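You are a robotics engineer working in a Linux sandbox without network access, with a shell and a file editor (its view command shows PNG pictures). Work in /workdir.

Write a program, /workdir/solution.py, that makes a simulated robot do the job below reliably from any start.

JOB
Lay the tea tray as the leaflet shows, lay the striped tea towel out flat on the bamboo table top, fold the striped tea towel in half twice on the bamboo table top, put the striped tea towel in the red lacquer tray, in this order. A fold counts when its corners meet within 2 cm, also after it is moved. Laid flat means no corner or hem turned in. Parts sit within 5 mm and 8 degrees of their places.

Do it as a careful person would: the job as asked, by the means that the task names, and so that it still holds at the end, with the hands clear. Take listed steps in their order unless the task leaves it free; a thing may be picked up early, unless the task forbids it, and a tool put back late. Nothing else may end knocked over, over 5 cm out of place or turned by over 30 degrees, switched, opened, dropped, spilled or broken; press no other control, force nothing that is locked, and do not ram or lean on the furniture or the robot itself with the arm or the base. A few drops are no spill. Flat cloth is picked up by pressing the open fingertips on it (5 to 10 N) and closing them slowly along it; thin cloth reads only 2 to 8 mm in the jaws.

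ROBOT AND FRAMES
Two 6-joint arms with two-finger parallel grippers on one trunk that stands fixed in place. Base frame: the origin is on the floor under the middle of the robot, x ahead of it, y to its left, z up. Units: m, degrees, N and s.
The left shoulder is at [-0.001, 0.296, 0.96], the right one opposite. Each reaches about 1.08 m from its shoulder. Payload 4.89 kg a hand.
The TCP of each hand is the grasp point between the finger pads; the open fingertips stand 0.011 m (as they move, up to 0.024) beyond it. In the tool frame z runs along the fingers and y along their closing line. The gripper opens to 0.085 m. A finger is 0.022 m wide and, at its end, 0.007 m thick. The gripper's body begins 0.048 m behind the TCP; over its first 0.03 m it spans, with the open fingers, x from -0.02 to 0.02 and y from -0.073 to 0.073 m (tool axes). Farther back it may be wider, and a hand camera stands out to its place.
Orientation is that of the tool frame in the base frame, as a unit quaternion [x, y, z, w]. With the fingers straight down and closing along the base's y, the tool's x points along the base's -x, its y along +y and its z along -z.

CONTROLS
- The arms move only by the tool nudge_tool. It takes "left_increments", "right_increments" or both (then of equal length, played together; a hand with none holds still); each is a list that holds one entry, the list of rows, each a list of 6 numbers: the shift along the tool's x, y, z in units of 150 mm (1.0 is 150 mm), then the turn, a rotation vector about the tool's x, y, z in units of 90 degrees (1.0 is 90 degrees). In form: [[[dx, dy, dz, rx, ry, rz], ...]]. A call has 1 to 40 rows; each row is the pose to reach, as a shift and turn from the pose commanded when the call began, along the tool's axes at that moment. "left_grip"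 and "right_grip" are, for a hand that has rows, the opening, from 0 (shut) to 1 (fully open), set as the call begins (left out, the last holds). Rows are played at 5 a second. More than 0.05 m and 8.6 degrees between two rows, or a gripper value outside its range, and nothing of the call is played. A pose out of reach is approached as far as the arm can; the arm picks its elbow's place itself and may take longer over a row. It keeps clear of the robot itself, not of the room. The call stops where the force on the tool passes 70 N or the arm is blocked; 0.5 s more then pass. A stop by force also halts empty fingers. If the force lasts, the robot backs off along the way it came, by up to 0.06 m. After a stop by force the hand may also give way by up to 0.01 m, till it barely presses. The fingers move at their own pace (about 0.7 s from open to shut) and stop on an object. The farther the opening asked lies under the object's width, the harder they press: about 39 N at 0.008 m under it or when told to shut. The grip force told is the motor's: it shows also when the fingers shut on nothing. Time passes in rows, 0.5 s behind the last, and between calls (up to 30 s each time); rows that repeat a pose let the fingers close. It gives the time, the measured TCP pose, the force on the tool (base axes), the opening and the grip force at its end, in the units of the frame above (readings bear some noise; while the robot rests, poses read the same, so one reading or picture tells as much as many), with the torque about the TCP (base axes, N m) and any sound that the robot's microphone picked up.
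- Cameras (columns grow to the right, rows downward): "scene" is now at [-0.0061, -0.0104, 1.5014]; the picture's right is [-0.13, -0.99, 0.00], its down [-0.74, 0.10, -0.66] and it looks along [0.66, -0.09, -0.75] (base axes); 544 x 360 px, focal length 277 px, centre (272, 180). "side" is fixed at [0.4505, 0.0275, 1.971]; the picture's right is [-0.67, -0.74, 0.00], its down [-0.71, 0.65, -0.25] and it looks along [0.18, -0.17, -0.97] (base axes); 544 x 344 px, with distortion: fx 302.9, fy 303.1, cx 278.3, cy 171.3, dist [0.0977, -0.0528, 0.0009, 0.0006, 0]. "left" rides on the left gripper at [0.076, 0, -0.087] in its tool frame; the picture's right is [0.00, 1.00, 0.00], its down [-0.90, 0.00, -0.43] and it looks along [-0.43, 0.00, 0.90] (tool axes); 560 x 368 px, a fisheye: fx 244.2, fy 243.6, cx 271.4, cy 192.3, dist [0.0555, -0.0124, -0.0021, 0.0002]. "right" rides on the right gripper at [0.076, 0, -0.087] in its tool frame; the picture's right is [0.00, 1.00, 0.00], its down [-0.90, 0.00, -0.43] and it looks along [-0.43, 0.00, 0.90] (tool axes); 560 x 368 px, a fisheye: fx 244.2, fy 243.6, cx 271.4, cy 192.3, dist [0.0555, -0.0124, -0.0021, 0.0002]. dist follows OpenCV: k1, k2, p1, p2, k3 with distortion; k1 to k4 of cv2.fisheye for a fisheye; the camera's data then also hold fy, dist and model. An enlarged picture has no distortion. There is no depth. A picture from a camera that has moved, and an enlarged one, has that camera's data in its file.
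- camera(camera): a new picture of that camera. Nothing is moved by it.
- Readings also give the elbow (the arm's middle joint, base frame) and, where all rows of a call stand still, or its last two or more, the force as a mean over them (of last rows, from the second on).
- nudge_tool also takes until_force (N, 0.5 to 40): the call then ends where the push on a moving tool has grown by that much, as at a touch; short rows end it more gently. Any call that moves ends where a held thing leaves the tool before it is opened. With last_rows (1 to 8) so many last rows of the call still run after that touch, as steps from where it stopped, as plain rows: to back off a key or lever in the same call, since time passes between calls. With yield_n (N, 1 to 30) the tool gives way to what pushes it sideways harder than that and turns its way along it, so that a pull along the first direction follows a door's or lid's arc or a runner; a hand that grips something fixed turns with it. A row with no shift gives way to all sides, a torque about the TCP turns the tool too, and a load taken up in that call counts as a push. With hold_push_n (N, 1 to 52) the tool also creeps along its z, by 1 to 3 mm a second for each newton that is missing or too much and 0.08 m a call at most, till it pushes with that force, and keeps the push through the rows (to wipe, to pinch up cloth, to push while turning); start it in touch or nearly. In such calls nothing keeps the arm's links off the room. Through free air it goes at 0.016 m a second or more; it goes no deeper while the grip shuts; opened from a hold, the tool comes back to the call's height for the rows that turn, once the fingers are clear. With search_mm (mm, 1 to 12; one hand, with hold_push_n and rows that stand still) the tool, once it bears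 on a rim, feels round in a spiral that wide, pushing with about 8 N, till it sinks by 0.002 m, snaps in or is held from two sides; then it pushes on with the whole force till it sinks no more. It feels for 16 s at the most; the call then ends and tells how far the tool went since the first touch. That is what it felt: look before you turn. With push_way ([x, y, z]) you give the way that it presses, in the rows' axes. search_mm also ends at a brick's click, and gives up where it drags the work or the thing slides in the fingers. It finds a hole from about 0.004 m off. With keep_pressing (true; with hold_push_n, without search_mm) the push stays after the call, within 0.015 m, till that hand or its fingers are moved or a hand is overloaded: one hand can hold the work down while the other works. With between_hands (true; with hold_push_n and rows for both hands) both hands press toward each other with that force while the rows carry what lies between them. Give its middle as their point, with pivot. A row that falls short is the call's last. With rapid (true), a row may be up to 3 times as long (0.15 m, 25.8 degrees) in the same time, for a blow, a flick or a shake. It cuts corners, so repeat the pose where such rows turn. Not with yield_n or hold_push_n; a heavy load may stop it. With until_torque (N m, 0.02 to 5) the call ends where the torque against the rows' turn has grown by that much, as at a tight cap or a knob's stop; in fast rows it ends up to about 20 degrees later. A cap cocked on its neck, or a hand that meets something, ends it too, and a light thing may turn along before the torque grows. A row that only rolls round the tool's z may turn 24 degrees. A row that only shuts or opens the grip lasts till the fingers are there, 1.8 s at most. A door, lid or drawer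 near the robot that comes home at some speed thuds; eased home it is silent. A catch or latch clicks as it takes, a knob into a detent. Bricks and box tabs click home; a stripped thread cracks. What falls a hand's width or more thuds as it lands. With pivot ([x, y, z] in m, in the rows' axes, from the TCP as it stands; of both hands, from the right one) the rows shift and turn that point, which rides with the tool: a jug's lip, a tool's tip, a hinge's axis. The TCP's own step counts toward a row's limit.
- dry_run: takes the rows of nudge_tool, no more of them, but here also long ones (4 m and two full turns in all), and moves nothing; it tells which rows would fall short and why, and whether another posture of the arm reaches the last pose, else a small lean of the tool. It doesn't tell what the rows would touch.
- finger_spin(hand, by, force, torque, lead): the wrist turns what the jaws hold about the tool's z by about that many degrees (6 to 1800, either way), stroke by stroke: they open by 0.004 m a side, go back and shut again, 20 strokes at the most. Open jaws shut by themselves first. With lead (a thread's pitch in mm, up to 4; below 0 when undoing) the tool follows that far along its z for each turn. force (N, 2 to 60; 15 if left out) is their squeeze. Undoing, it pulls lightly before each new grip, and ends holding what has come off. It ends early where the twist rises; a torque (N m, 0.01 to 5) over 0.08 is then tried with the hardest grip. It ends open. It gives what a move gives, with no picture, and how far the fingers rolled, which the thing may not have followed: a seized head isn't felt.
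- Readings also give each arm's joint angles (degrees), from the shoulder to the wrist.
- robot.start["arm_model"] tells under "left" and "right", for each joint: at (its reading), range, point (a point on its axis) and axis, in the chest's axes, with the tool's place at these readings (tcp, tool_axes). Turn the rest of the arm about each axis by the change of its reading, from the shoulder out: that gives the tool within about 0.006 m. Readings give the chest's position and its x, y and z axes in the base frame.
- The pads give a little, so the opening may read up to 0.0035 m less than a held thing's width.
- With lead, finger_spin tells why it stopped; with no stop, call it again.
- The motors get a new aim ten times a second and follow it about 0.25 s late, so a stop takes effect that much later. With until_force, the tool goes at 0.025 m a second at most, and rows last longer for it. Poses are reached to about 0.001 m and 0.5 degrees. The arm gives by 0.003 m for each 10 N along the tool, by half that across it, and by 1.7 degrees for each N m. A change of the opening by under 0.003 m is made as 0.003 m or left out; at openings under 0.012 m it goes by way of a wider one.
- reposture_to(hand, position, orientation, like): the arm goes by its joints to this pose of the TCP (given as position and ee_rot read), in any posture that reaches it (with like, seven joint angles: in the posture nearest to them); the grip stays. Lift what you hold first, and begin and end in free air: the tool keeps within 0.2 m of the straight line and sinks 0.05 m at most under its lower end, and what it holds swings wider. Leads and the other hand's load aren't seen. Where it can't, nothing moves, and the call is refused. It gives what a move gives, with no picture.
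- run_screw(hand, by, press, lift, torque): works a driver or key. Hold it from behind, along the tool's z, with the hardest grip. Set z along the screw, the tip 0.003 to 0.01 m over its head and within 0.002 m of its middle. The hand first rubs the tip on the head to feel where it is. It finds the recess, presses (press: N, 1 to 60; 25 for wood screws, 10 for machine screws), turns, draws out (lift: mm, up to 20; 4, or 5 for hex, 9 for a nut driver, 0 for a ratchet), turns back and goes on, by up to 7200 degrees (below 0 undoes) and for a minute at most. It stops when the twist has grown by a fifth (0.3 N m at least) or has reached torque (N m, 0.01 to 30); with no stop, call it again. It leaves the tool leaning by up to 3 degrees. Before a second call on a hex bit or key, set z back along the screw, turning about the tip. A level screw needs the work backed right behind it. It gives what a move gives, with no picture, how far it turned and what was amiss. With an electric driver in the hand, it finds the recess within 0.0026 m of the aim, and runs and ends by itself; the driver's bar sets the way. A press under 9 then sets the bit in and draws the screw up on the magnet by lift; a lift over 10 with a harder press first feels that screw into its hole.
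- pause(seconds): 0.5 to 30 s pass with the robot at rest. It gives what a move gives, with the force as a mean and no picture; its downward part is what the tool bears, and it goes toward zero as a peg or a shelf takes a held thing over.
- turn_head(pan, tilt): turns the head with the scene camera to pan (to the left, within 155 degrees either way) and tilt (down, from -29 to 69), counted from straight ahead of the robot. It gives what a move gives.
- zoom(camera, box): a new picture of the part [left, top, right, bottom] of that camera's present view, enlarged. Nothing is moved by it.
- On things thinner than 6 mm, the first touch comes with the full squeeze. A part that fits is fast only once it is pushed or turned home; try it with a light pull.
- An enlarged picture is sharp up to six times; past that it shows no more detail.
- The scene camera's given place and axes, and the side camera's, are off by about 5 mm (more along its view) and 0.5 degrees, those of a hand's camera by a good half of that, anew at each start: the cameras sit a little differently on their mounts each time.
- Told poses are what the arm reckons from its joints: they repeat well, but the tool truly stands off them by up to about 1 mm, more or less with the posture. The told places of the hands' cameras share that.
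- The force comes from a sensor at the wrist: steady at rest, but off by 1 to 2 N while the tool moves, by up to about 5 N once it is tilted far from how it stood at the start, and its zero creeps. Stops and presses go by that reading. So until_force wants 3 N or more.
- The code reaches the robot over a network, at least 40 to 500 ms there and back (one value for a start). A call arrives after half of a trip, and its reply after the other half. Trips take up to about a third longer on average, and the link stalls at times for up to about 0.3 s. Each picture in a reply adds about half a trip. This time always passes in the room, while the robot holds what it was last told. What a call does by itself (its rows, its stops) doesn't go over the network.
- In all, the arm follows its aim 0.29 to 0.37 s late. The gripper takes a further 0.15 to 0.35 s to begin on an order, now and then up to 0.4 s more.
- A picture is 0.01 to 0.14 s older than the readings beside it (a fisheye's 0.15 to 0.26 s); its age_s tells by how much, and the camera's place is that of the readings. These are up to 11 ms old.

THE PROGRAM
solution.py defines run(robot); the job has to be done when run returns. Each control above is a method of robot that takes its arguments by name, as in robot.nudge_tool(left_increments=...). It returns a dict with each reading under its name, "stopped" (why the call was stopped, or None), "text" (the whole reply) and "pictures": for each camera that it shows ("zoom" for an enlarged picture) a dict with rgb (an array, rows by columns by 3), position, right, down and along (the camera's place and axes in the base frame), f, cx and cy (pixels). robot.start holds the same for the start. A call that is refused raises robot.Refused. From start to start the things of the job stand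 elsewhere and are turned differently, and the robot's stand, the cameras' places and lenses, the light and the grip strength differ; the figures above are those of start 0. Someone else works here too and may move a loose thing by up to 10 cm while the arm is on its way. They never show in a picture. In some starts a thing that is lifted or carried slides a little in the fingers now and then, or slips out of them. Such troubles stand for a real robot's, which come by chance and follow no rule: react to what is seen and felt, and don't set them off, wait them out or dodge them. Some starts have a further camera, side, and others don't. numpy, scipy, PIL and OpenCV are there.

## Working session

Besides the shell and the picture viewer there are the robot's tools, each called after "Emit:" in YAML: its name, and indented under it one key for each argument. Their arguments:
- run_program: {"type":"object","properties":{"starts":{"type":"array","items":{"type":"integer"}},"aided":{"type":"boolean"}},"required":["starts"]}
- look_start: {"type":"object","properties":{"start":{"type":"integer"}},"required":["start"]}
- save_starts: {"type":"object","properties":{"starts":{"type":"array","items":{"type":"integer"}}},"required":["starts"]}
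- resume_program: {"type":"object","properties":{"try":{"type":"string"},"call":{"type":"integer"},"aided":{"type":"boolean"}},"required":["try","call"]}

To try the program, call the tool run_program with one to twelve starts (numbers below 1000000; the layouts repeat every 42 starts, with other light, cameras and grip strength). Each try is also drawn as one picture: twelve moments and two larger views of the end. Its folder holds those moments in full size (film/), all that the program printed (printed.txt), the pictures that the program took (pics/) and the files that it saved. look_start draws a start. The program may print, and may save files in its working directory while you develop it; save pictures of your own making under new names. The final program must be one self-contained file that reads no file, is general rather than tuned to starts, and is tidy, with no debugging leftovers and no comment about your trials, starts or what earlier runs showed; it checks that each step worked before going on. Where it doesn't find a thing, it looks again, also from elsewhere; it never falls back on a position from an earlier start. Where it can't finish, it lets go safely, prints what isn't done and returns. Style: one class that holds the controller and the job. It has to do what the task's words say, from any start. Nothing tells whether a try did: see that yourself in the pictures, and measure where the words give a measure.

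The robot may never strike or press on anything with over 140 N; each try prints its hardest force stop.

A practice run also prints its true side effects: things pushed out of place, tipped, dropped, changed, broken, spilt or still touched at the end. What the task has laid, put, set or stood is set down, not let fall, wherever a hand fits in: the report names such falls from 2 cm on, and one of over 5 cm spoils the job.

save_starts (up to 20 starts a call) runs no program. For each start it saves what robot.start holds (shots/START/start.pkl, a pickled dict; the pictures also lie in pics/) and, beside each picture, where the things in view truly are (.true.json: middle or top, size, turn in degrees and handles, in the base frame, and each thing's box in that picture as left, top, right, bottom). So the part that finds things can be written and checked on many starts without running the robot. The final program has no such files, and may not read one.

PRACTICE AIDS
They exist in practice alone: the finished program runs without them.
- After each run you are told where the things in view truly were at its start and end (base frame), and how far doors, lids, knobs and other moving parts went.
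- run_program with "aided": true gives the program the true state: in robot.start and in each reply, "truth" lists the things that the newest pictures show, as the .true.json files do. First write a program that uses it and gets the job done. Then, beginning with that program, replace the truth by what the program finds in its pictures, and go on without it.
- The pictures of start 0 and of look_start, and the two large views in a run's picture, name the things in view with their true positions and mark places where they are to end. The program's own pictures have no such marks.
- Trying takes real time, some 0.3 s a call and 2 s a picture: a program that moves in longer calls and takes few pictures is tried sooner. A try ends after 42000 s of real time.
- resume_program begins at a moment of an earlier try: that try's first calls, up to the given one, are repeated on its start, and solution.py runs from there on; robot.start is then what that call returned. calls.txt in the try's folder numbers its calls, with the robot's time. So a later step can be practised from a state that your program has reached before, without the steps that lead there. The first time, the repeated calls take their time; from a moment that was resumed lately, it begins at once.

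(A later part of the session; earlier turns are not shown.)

```bash
cd /workdir; ls; wc -l src/*.py
```

```text
dev
pics
runs
shots
solution.py
src
src_033
src_035
src_042
src_044
src_051
src_052
src_059
src_064
src_065
start0
view
   76 src/00_head.py
  144 src/10_geom.py
  155 src/20_vision.py
  197 src/25_teavision.py
  190 src/30_clothvision.py
  158 src/40_ctrl.py
  319 src/50_tea.py
  517 src/60_cloth.py
    4 src/90_run.py
 1760 total
```

```bash
cd /workdir; cat src/60_cloth.py | head -520
```

```text
    # ---------------------------------------------------------------- handling cloth

    def rest(self, hand):
        spot = vec(self.front + 0.05, self.wall + 0.54 + 0.35 * SIDE[hand], 1.0)
        if norm(self.tip(hand) - spot) > 0.03:
            self.travel({hand: self.leaned(hand, spot)})

    def look_down(self, centre, height, radius):
        """An enlarged picture of a spot on the table, from the right camera that high over it."""
        self.rest("left")
        spot = vec(centre[0] + 0.076 - 0.1 * height, centre[1], TABLE + height - 0.1)
        self.travel({"right": self.leaned("right", spot)}, TABLE + 0.11, grip=OPEN)
        return self.look("right", vec(centre, TABLE), radius)

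    def survey(self):
        """The towel as it lies; if it isn't on the free strip, it is sought round about."""
        for x, y in ((0.2, 0.03), (0.25, 0.22), (0.3, -0.15), (0.1, 0.1)):
            centre = vec(self.front + x, self.lane + y)
            view = towel_view(self.look_down(centre, 0.47, 0.31), centre, 0.31, self.front, self.back)
            if covered(view) > 0.08:
                return view
        raise RuntimeError("the towel was not found")

    def find_red_tray(self):
        """Finds the red tray, and the middle of the free strip between it and the tea tray."""
        for x, y in ((0.22, 0.68), (0.15, 0.66), (0.3, 0.68), (0.22, 0.6)):
            centre = vec(self.front + x, self.wall + y)
            found = find_red_tray(self.look_down(centre, 0.45, 0.31), centre)
            if found:
                middle, turn = self.red_tray = found
                self.lane = (self.tray[1] + TRAY_HALF[0] + middle[1] - np.abs(towards(90 - turn)) @ RED_TRAY / 2) / 2
                return found
        raise RuntimeError("the red tray was not found")

    def obstacles(self):
        """How high things stand that the fingers must keep off; beyond the table's edge they can't press."""
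        points = map_points()
        rim = np.abs(depth_in(self.red_tray, points) - 0.003) < 0.003
        low = np.maximum(RED_RIM * rim, 0.004 * (points[..., 0] < self.front - 0.012))
        return widened(np.maximum(self.fixtures(), TABLE + low), 0.007)

    def pinch_pose(self, hand, spot, ridge, yaw=0.0, tilt=0.0, opening=PINCH, askew=0):
        """The pose that pinches up a ridge with that heading, as near to a yaw and a tilt as can be, or None."""
        ground, yaw = self.obstacles(), yaw + wrap(ridge - yaw, 180)
        swept = np.vstack([hand_hull(width) for width in np.linspace(0, opening, 3)])
        changes = [(turn, more) for turn in range(-askew, askew + 1, 15) for more in range(-40, 41, 10)
                   if abs(tilt + more) < 46 and abs(yaw + turn) < 170]
        for turn, more in sorted(changes, key=lambda change: np.hypot(1.5 * change[0], change[1])):
            lean = towards(yaw + turn) * (tilt + more)
            place = spot + towards(ridge) * 0.012 * abs(turn) / 45 + 0.008 * unit(lean)
            p = tip_pose(vec(place, TABLE + 0.002), yaw + turn, lean, opening)
            hull = p[:3] + swept @ axes(p).T
            if (hull[:, 2] > map_height(ground, hull)).all() and self.possible(hand, above(p, 0.03), opening):
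                return p
        return None

    def corner_pose(self, hand, tip, along, inward, yaw):
        """The pose that pinches a ridge along one hem of a corner, or else in some other way."""
        for ridge, across in ((along, inward), (inward, along)):
            p = self.pinch_pose(hand, tip + 0.018 * ridge + 0.03 * across, heading(ridge), yaw)
            if p is not None:
                return p
        return self.end_pose(hand, tip, unit(along + inward), yaw)

    def end_pose(self, hand, tip, inward, yaw):
        """The pose that gathers up an end of the towel, whatever its shape."""
        return self.pinch_pose(hand, tip + 0.028 * inward, heading(inward), yaw, 10, askew=45)

    def can_take(self, poses):
        return all(p is not None for p in poses.values()) and self.gap_between(poses) > 0.015

    def hover(self, poses, opening):
        if any(p is None for p in poses.values()):
            raise RuntimeError("the towel lies where the fingers can't get at it")
        self.travel({h: above(p, 0.03) for h, p in poses.items()}, TABLE + 0.1, grip=opening)

    def press(self, poses, force, **how):
        self.move({h: [above(p, 0.002)] for h, p in poses.items()}, speed=0.05)
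        self.set_grip(poses, None, hold=6, hold_push_n=force, **how)

    def lift_off(self, hands, by=0.05 * Z, speed=0.1):
        self.move({h: [self.in_reach(h, self.shifted(h, by))] for h in hands}, speed)

    def ease_off(self, hands):
        """Lifts fingertips that have pressed on cloth, slowly, so that it doesn't cling to them."""
        self.lift_off(hands, 0.014 * Z, speed=0.007)
        self.lift_off(hands, 0.03 * Z)

    def let_go(self, hands):
        self.set_grip(hands, 0.05, hold=4)
        self.lift_off(hands)

    def pinch(self, poses, opening=PINCH):
        """Presses the open fingertips on the cloth and shuts them along it; a hand that gets none tries again."""
        self.hover(poses, opening)
        empty = poses
        for _ in range(2):
            self.press(empty, 8)
            self.set_grip(empty, 0, hold=5, hold_push_n=8)
            empty = {h: p for h, p in empty.items() if h not in self.holding()}
            if not empty:
                return
            self.move({h: [above(p, 0.012)] for h, p in empty.items()}, speed=0.05, hold=1)
            self.set_grip(empty, opening, hold=3)
        self.let_go(poses)
        raise RuntimeError("the fingers got no hold of the towel")

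    def holding(self):
        return [h for h in HANDS if 0.0008 < self.opening(h) < 0.018]

    def carry(self, paths, speed=0.2, **how):
        stopped = self.move(paths, speed, **how)
        if set(paths) - set(self.holding()):
            raise RuntimeError("the towel has left the fingers")
        if stopped and "until_force" not in how:
            raise RuntimeError(f"the towel was held up ({stopped})")

    def side_by_side(self, track, span, yaws):
        return {h: [self.leaned(h, spot + SIDE[h] * span / 2 * Y, yaws[h], opening=0) for spot in track] for h in HANDS}

    def hang_taut(self, spot, longest, yaws):
        """Lifts the towel between both hands and draws it taut; tells how far apart they then are."""
        apart = self.tip("left") - self.tip("right")
        span = np.clip(norm(apart), 0.14, longest) - 0.015
        halfway = (apart + span * Y) / 2
        bulge = pose((span * unit(halfway) - halfway) / 2)
        self.carry({h: [lifted, (lifted + end) / 2 + SIDE[h] * bulge, end]
                    for h, (end,) in self.side_by_side([spot], span, yaws).items()
                    for lifted in [self.shifted(h, 0.05 * Z)]}, hold=2)
        self.carry(self.side_by_side([spot], longest, yaws), speed=0.008 + (longest - span) / 25, until_force=3.5)
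        return self.tip("left")[1] - self.tip("right")[1] - 0.005

    def put_towel_down(self):
        """Lays whatever hangs in the fingers in a streak on the free strip, and lets go."""
        hands = self.holding()
        if not hands:
            return
        for hand in set(HANDS) - set(hands):
            self.let_go([hand])
            self.rest(hand)
        middle = np.mean([self.tip(h) for h in hands], axis=0)
        depth = min(0.26, 0.71 - self.front) if "left" in hands else 0.26
        streak = -vec(depth, STREAK[hands[0]] if len(hands) == 1 else 0, 0)
        end = vec(self.front + 0.11, self.lane + 0.56 * streak[1], TABLE + 0.015)
        track = laying_track(end, unit(streak), norm(streak), 0)
        lifted = [vec(spot[:2], TABLE + (0.48 if len(hands) == 1 else 0.35)) for spot in (middle, track[0])]
        self.move({h: [self.leaned(h, spot + (self.tip(h) - middle) * (1, 1, 0), self.at(h)[3], opening=0)
                       for spot in (*lifted, *track)] for h in hands}, speed=0.15)
        self.let_go(hands)

    def recover(self, trouble):
        """Frees the hands after a step has failed, and looks for the red tray unless the towel hides it."""
        print(f"Taking the towel anew: {trouble}.")
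        self.put_towel_down()
        with contextlib.suppress(RuntimeError):
            self.find_red_tray()

    # ---------------------------------------------------------------- spreading the towel

    def spread_towel(self, lying):
        """Looks at the towel and works on it, again and again till it lies flat; gives its corners."""
        done = [lying]
        for _ in range(30):
            view = self.survey()
            sheet = lies_as(view, TOWEL, 0.012, 0.035)
            gaps = np.zeros(4) if sheet is None else corner_gaps(view, sheet)
            curled = np.flatnonzero(gaps > (max(0.0088, 0.0005 * len(done)) if done[-1] == "stroked" else 0.0052))
            if sheet is not None and len(curled) == 0:
                return sheet
            try:
                if done[-1] == "doubled":
                    self.put_leaflet_back(view)
                if len(curled) and done[-1] != "stroked":
                    done.append("stroked")
                    for k in curled:
                        self.stroke_out(sheet, k, gaps[k])
                else:
                    done.append(self.open_further(view, done, turn_over=len(curled) > 0))
            except RuntimeError as trouble:
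                done.append("shaken")
                self.recover(trouble)
        raise RuntimeError("the towel would not lie flat")

    def put_leaflet_back(self, view):
        """If the towel has dragged the leaflet into the free strip, pushes its foot back to where it stood."""
        paper = view["points"][view["paper"] & (view["points"][..., 1] > self.lane - 0.13)]
        if paper[:, 0].min(initial=np.inf) > self.back - 0.025:
            return
        foot = paper[paper[:, 0].argmin()]
        start, end = (self.leaned("right", vec(x, foot[1] - 0.025, TABLE + 0.006), opening=0)
                      for x in (foot[0] - 0.03, self.back - 0.008))
        self.hover({"right": start}, 0)
        self.go("right", start, end, until_force=8)
        self.lift_off(["right"], 0.04 * (Z - X))

    def open_further(self, view, done, turn_over):
        """Takes the towel by the best hold that it offers and lays it anew; tells how it was laid.
        The edge that trailed last is the cleanest; taken by its near edge, the towel is drawn in face down."""
        drawn = done[-1] == "drawn"
        ends = edge_ends(view, -X if drawn or turn_over else X) if lies_open(view) else None
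        whole = ends and norm(ends["left"][0] - ends["right"][0]) > TOWEL[1] - (0.05 if drawn else 0.025)
        if whole and drawn:
            self.lay_flat(self.take_edge(ends))
            return "flat"
        if whole and done[-5:].count("flat") < 2:
            yaws = self.take_edge(ends)
        else:
            yaws = done[-1] == "doubled" and self.take_short_edge(view)
        if yaws:
            self.draw_over_edge(yaws)
            return "drawn"
        if done[-1] == "doubled":
            ends_free = covered(view) > 0.56 and done[-2] != "doubled"
        else:
            ends_free = (done[-1] in ("heaped", "drawn") or done[-4:] == 2 * ["shaken", "trailed"]
                         or extent(view) > (0.38 if done[-1] == "folded" else 0.34))
        if ends_free and self.take_ends(view, slant=(0, 0.15, -0.15)[done.count("doubled") % 3]):
            self.lay_doubled()
            return "doubled"
        trailed = done[-1] in ("doubled", "shaken")
        if trailed:
            self.take_outermost(view, 45 if done[-1] == "shaken" else 90 * (-1) ** len(done), 0.01)
        else:
            self.take_top_layer(view)
        self.put_towel_down()
        return "trailed" if trailed else "shaken"

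    def take_outermost(self, view, way, inset):
        """Pinches the towel with one hand, as far out toward a heading as can be, that far inside its outline."""
        depth = VIEW_STEP * ndimage.distance_transform_edt(view["towel"])
        cloth = view["points"][depth > min(inset, 0.8 * depth.max())][:, :2]
        for spot in cloth[np.argsort(-cloth @ towards(way))][::150]:
            hand = "left" if spot[1] > self.lane + (0.23 if spot[0] < self.front + 0.15 else 0.15) else "right"
            p = self.pinch_pose(hand, spot, way, askew=90)
            if p is not None:
                self.rest(OTHER[hand])
                self.pinch({hand: p})
                return hand
        raise RuntimeError("the towel lies where it can't be pinched")

    def take_top_layer(self, view):
        """Pinches one layer alone if it can, so that the folds fall open when it is lifted."""
        for way in (135, 45, -45) if covered(view) > 0.4 else (45, 135, -45):
            if self.holding():
                self.let_go(self.holding())
            hand = self.take_outermost(view, way, 0.035)
            self.lift_off([hand], 0.03 * Z)
            if hand in self.holding() and self.opening(hand) < 0.0028:
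                return

    def take_ends(self, view, slant):
        """Pinches two ends of the towel that lie far apart, whatever its shape; tells whether it could.
        The slant favours one diagonal, so that a hem that was caught doubled hangs free the next time."""
        line, own = outline(view)
        line = line[own & (line[:, 0] > self.front + 0.015)]
        if len(line) == 0:
            return False
        pairs = [{h: end_of(view, line, SIDE[h] * towards(way)) for h in HANDS} for way in range(30, 166, 15)]
        spans = np.array([ends["left"][0] - ends["right"][0] for ends in pairs])
        for k in np.argsort(slant * spans[:, 0] - norm(spans), kind="stable"):
            turn = wrap(heading(spans[k]) - 90)
            poses = {h: self.end_pose(h, *pairs[k][h], np.clip(turn - 75 * SIDE[h], -100, 100)) for h in HANDS}
            if abs(turn) < 95 and self.can_take(poses):
                self.pinch(poses)
                return True
        return False

    def lay_doubled(self):
        """Lays the towel down doubled along the line between the hands, so that a corner trails."""
        yaws, depth = {h: -90 * SIDE[h] for h in HANDS}, TOWEL.prod() / norm(TOWEL)
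        track = laying_track(vec(self.front + 0.07, self.lane, TABLE + 0.015), -X, depth, 0.05)
        span = self.hang_taut(track[0] + (-0.08, 0.06, 0.07), norm(TOWEL) - 0.03, yaws)
        # A wide span passes left of the tea tray, and ends right of a red tray that stands near the edge.
        back = np.interp(self.red_tray[0][0] - self.front, (0.22, 0.26), (2, 1))
        aside = max(span / 2 - 0.16, 0) * (1 - back * LAYING ** 2)
        self.carry(self.side_by_side(track + np.outer(aside, Y), span, yaws), speed=0.15)
        self.let_go(HANDS)

    def take_short_edge(self, view):
        """Pinches a corner and the far end of its short edge; gives the yaws that square it up, or None."""
        for hand, tip, along, inward, end in short_edges(view):
            turn = wrap(-90 * SIDE[hand] - heading(along))
            yaws = {h: np.clip(-45 * SIDE[h] - turn, -70, 70) for h in HANDS}
            poses = {hand: self.corner_pose(hand, tip, inward, along, yaws[hand]),
                     OTHER[hand]: self.end_pose(OTHER[hand], *end, yaws[OTHER[hand]])}
            if abs(turn) < 110 and self.can_take(poses):
                self.pinch(poses)
                return {h: np.clip(p[3] + turn, -140, 140) for h, p in poses.items()}
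        return None

    def take_edge(self, ends):
        """Pinches both corners of an edge; gives the hands' yaws that square it up."""
        poses = {h: self.corner_pose(h, *end, -89 * SIDE[h]) for h, end in ends.items()}
        self.pinch(poses)
        return {h: poses[h][3] + wrap(-90 * SIDE[h] - heading(end[1])) for h, end in ends.items()}

    def draw_over_edge(self, yaws):
        """Lets the towel hang in front of the table and draws it in over the edge, which smooths it."""
        edge = vec(self.front, self.lane, TABLE)
        span = self.hang_taut(edge + (0.1, 0, 0.37), TOWEL[1] - 0.03, yaws)
        track = edge + [(-0.05, 0, 0.36), (-0.05, 0, 0.15), (0.06, 0, 0.04), (0.2, 0, 0.025), (0.345, 0, 0.015)]
        self.carry(self.side_by_side(track, span, yaws), speed=0.15)
        self.let_go(HANDS)

    def lay_flat(self, yaws):
        """Lays the towel out toward the robot, lets the held hem unroll over the table's edge and slides it in."""
        edge = vec(self.front, self.lane, TABLE)
        track = [*laying_track(edge + (0.04, 0, 0.02), -X, 0.3, 0.04), edge + (-0.008, 0, 0.018)]
        span = self.hang_taut(edge + (0.25, 0, 0.36), TOWEL[1] - 0.03, yaws)
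        self.carry(self.side_by_side([track[0] + 0.03 * Z], span, yaws), speed=0.12, hold=3)
        self.carry(self.side_by_side(track, span, yaws), speed=0.15, hold=1)
        self.let_go(HANDS)
        poses = {h: self.leaned(h, edge + (0.34, 0.11 * SIDE[h], 0.001), -60 * SIDE[h], opening=0) - pose(0.09 * X)
                 for h in HANDS}
        self.hover(poses, 0)
        self.press(poses, 5)
        room = min(0.08, self.back - self.front - 0.318)
        self.move({h: [self.shifted(h, room * X)] for h in HANDS}, speed=0.05, hold=2, hold_push_n=5)
        self.ease_off(HANDS)

    def stroke_out(self, sheet, k, gap):
        """Strokes a curled corner outward with the shut fingertips, while the other hand holds the towel down."""
        hand, other = HANDS if k > 1 else HANDS[::-1]
        outward = unit(unit(sheet[k] - sheet[k - 1]) + unit(sheet[k] - sheet[k - 3]))
        corner = self.leaned(hand, vec(sheet[k], TABLE + 0.0045), wrap(heading(outward) + 90, 180), opening=0)
        start, end = (corner - pose(vec(inside * outward, 0)) for inside in (0.022 + 2 * gap, 0.006))
        pin = self.leaned(other, vec(sheet[k - 2] + 0.06 * outward, TABLE + 0.001), -60 * SIDE[other], opening=0)
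        self.hover({hand: start, other: pin}, 0)
        self.press({other: pin}, 7, keep_pressing=True)
        self.go(hand, start, speed=0.04, hold=2)
        self.go(hand, end, speed=0.02, hold=1)
        self.set_grip([hand], None, hold=6, hold_push_n=6)
        self.ease_off(HANDS)

    # ---------------------------------------------------------------- folding the towel

    def first_fold(self, sheet):
        """Pinches the towel at both ends of its middle line and lifts it till the halves hang together.
        They are drawn in over the table's edge, behind fingertips that lean like a brush."""
        ends = {"left": sheet[2:].mean(0) + (0.003, 0), "right": sheet[:2].mean(0) + (0.0025, 0)}
        ridge = unit(ends["left"] - ends["right"])
        self.pinch({h: self.pinch_pose(h, ends[h] - 0.02 * SIDE[h] * ridge, heading(ridge), -90 * SIDE[h], 0, CREASE)
                    for h in HANDS}, CREASE)
        span, edge = norm(self.tip("left") - self.tip("right")) - 0.001, vec(self.front, self.lane, TABLE)
        track = ((0.18, 0.19, 0), (-0.06, 0.2, 0), (-0.06, 0.08, 0), (0.04, 0.035, 10), (0.12, 0.02, 25), (0.2, 0.006, BRUSH))
        paths = {h: [self.leaned(h, edge + (x, SIDE[h] * span / 2, z), -90 * SIDE[h], -lean * X[:2], 0)
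                     for x, z, lean in track] for h in HANDS}
        self.carry({h: path[:2] for h, path in paths.items()}, speed=0.12, hold=3)
        self.carry({h: path[2:] for h, path in paths.items()}, speed=0.1)
        self.slip_off(HANDS, 0.03 * (Z + X))
        return self.folded(HALVED)

    def slide(self, spot, yaw, track):
        """Presses the open left fingertips on the towel at a spot, and leads them through places and turns."""
        track = np.vstack([vec(spot, 0), track])
        for tilt in (0, 10, 20):
            path = [tip_pose(vec(x, y, TABLE + 0.005), yaw + turn, tilt * towards(yaw + turn), OPEN)
                    for x, y, turn in track]
            if all(self.possible("left", above(p, 0.03)) for p in path):
                break
        self.rest("right")
        self.hover({"left": path[0]}, OPEN)
        self.press({"left": path[0]}, 9)
        sunk = self.at("left")[2] - path[0][2]
        self.go("left", *(above(p, sunk) for p in path[1:]), speed=0.05, turn=25, hold=1, hold_push_n=9)
        self.ease_off(["left"])

    def turn_to_edge(self, sheet, size, sense, side):
        """Gives the folded towel a quarter turn, and slides it till its near end juts over the table's edge.
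        Yields its corners when it lies so; if that end is missed, it is slid there anew."""
        turn = SLIP * (90 + 90 * sense - heading(sheet[2:].sum(0) - sheet[:2].sum(0)))
        lengths = norm(sheet[[2, 3]] - sheet[[1, 0]])[::-sense, None]
        track = ((0.16, self.lane, 0.33), (0.18, self.lane, 0.67), (0.17, side, 1))
        self.slide(sheet.mean(0), -25 - 45 * sense, [(self.front + x, y, share * turn) for x, y, share in track])
        sheet = self.folded(size, slack=0.03)
        for tolerance in (0.005, 0.007, 0.009, 0.009):
            end, turn = sheet[[0, 3]].mean(0), 90 - heading(sheet[3] - sheet[0])
            self.slide(end + 0.07 * towards(-turn), -turn, [(self.front + 0.069 - JUT, side, turn)])
            sheet = self.jutting(size, lengths)
            if np.abs(sheet[[0, 3], 0] + JUT - self.front).max() < tolerance:
                yield sheet
                sheet = self.jutting(size, lengths)
        raise RuntimeError("the towel's end could not be taken at the table's edge")

    def jutting(self, size, lengths):
        """The towel's corners at the table's edge. The near ones droop, so they are reckoned from the far ones."""
        sheet = self.folded(size, slack=0.04, blunt=0.04)
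        sheet[[0, 3]] = sheet[[1, 2]] + lengths * unit(sheet[0] + sheet[3] - sheet[1] - sheet[2])
        return sheet

    def scoop_poses(self, hand, widest, side, best, leaning, lower=-1):
        """The poses that lead the lower finger down beside a jutting corner, under it, and up with it."""
        for lean, way in [(leaning - less, best - SIDE[hand] * off) for less in (0, 5) for off in range(0, 19, 2)]:
            # A hand that has to lean over the table keeps its knuckle above it.
            poses, deepest = [], -0.01 if abs(way) > 92 else -np.inf
            for inside, height, share in SCOOPING:
                spot, opening = vec(self.front, side - inside * SIDE[hand], TABLE + max(height, deepest)), share * widest
                p = pose(spot, way + 90 * lower, lean * towards(way))
                p = p - pose(axes(p) @ (0, lower * opening / 2, fingertip(opening)))
                hull = p[:3] + hand_hull(opening) @ axes(p).T
                lowest = hull[hull[:, 2] < TABLE + 0.003]
                poses.append(p + pose((self.front - 0.002 - lowest[:, 0].max()) * X))
            if all(self.possible(hand, p, PINCH) for p in [above(poses[0], 0.06), *poses]):
                return poses
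        raise RuntimeError(f"the {hand} hand can't reach under the towel's end")

    def scoop(self, corners, widest):
        """Takes jutting corners by their faces, and tells whether it got them all."""
        poses = {h: self.scoop_poses(h, widest, *how) for h, how in corners.items()}
        self.travel({h: way[0] for h, way in poses.items()}, TABLE + 0.1, grip=widest)
        for stage, (_, _, share) in enumerate(SCOOPING[1:], 1):
            step = {h: [way[stage]] for h, way in poses.items()}
            # Cloth that settles between the closing fingers may stop a move once.
            if all(self.move(step, 0.05, grip=share * widest, hold=1 if share else 3) for _ in range(2)):
                raise RuntimeError("a hand was stopped at the table's edge")
        if set(poses) <= set(self.holding()):
            return True
        self.move({h: [way[3], way[0]] for h, way in poses.items()}, 0.03, grip=widest)
        return False

    def second_fold(self, sheet):
        """Takes one end of the towel by its corners and turns it over like a page."""
        for sheet in self.turn_to_edge(sheet, HALVED[::-1], -1, self.lane + 0.04):
            corners = {"left": sheet[3] - (0, 0.003), "right": sheet[0]}
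            if self.scoop({h: (corner[1], *SCOOP[h]) for h, corner in corners.items()}, 0.066):
                break
        half, paths = (self.tip("left")[1] - self.tip("right")[1]) / 2 - 0.001, {}
        for hand, (way, lean) in SCOOP.items():
            start = self.tip(hand) - 0.003 * SIDE[hand] * Y
            end = vec(sheet[1:3].mean(0) + SIDE[hand] * half * unit(sheet[2] - sheet[1]), TABLE + 0.006)
            end[:2] += corners[hand][0] - start[0] + 0.0025, 0.002
            held, last = vec(way - 90, lean * towards(way)), vec(TURNED[hand], 0, -BRUSH * SIDE[hand])
            paths[hand] = [self.leaned(hand, start + share * (end - start) + (0, -SIDE[hand] * slack, height), yaw, lean, 0)
                           for share, height, rolled, slack, flatter in PAGE
                           for yaw, *lean in [held + rolled * (last - held) - flatter * SIDE[hand] * Z]]
        self.carry(paths, speed=0.1, hold=1)
        self.set_grip(HANDS, 0.02, hold=4)
        self.move({h: [self.shifted(h, (0, 0.032 * SIDE[h], 0.008))] for h in HANDS}, speed=0.05)
        return self.folded(QUARTERED[::-1])

    def slip_off(self, hands, by):
        """Opens the fingers just enough to leave a fold lying, and draws them away."""
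        self.move({h: [self.shifted(h, 0.007 * Z)] for h in hands}, speed=0.01, grip=0.022, hold=4)
        self.lift_off(hands, by, speed=0.06)

    def folded(self, size, **tolerances):
        sheet = lies_as(self.survey(), size, **tolerances)
        if sheet is None:
            raise RuntimeError("the fold came out uneven")
        return sheet

    def put_in_tray(self, sheet):
        """Takes the folded towel where its corners meet and draws it low over the rim, so that it never hangs.
        It trails like a cart, and so comes square in the tray at the end of a pull along the diagonal."""
        for sheet in self.turn_to_edge(sheet, QUARTERED, 1, self.lane):
            self.find_red_tray()
            self.rest("right")
            if self.scoop({"left": (sheet[3, 1], -45, 40, 1)}, OPEN):
                break
        middle, turn = self.red_tray
        yaw, goal = self.at("left")[3], vec(middle, TABLE) + rot(Z, turn) @ (0.05, 0.068, 0.013)
        spots, swings = min((trailing_track(self.tip("left"), goal, turn + way) for way in range(38, 58, 2)),
                            key=lambda track: abs(track[1][-1] - turn + 87))
        path = [self.leaned("left", spot, yaw + swing, BRUSH * towards(yaw + swing - 90), 0)
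                for spot, swing in zip(spots, swings)]
        self.carry({"left": path}, speed=0.06, turn=25, hold=1)
        self.slip_off(["left"], vec(0.025 * towards(turn + 45), 0.035))
        self.settle_in_tray()

    def settle_in_tray(self):
        """Sees that the towel lies folded within the tray, and slides it to the middle if it hangs over the rim."""
        for _ in range(3):
            middle = self.red_tray[0]
            pic = self.look_down(middle - (0, 0.08), 0.45, 0.25)
            view = towel_view(pic, middle, 0.2, self.front, height=RED_FLOOR + 0.004)
            sheet = lies_as(view, QUARTERED[::-1], blunt=(0.013, 0.013, 0.0085, 0.013), over=(0.007, 0.012))
            if sheet is None:
                break
            middle, turn = self.red_tray = find_red_tray(pic, middle) or self.find_red_tray()
            if depth_in(self.red_tray, sheet).min() > -0.003:
                return
            spin = turn + 90 - heading(sheet[2:].sum(0) - sheet[:2].sum(0))
            self.slide(sheet.mean(0), 0, [vec(middle + 0.008 * unit(middle - sheet.mean(0)), spin)])
        raise RuntimeError("the towel came to lie untidily in the tray")

    # ---------------------------------------------------------------- the job

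    def put_towel_away(self):
        self.find_red_tray()
        for lying in ["heaped"] + 9 * ["folded"]:
            try:
                return self.put_in_tray(self.second_fold(self.first_fold(self.spread_towel(lying))))
            except RuntimeError as trouble:
                self.recover(trouble)
            if self.now["time_s"] > PATIENCE:
                break
        raise RuntimeError("the towel would not stay neatly folded")

    def work(self):
        """Does the steps in their order; where one can't be finished, lets go and says what isn't done."""
        steps = (("finding the table and the tea tray", self.find_workplace, self.put_part_down),
                 ("laying the tea tray", self.lay_tea_tray, self.put_part_down),
                 ("spreading and folding the towel into the red tray", self.put_towel_away, self.put_towel_down),
                 ("seeing that the tea tray is still laid", self.lay_tea_tray, self.put_part_down))
        troubles = (RuntimeError, self.robot.Refused)
        for number, (_, step, let_go) in enumerate(steps):
            try:
                step()
            except troubles as trouble:
                print(f"Stopped, as {trouble}. Not done: {'; '.join(name for name, _, _ in steps[number:])}.")
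                with contextlib.suppress(*troubles):
                    let_go()
                break
        for hand in HANDS if self.tray is not None else ():
            with contextlib.suppress(*troubles):
                self.rest(hand)
```

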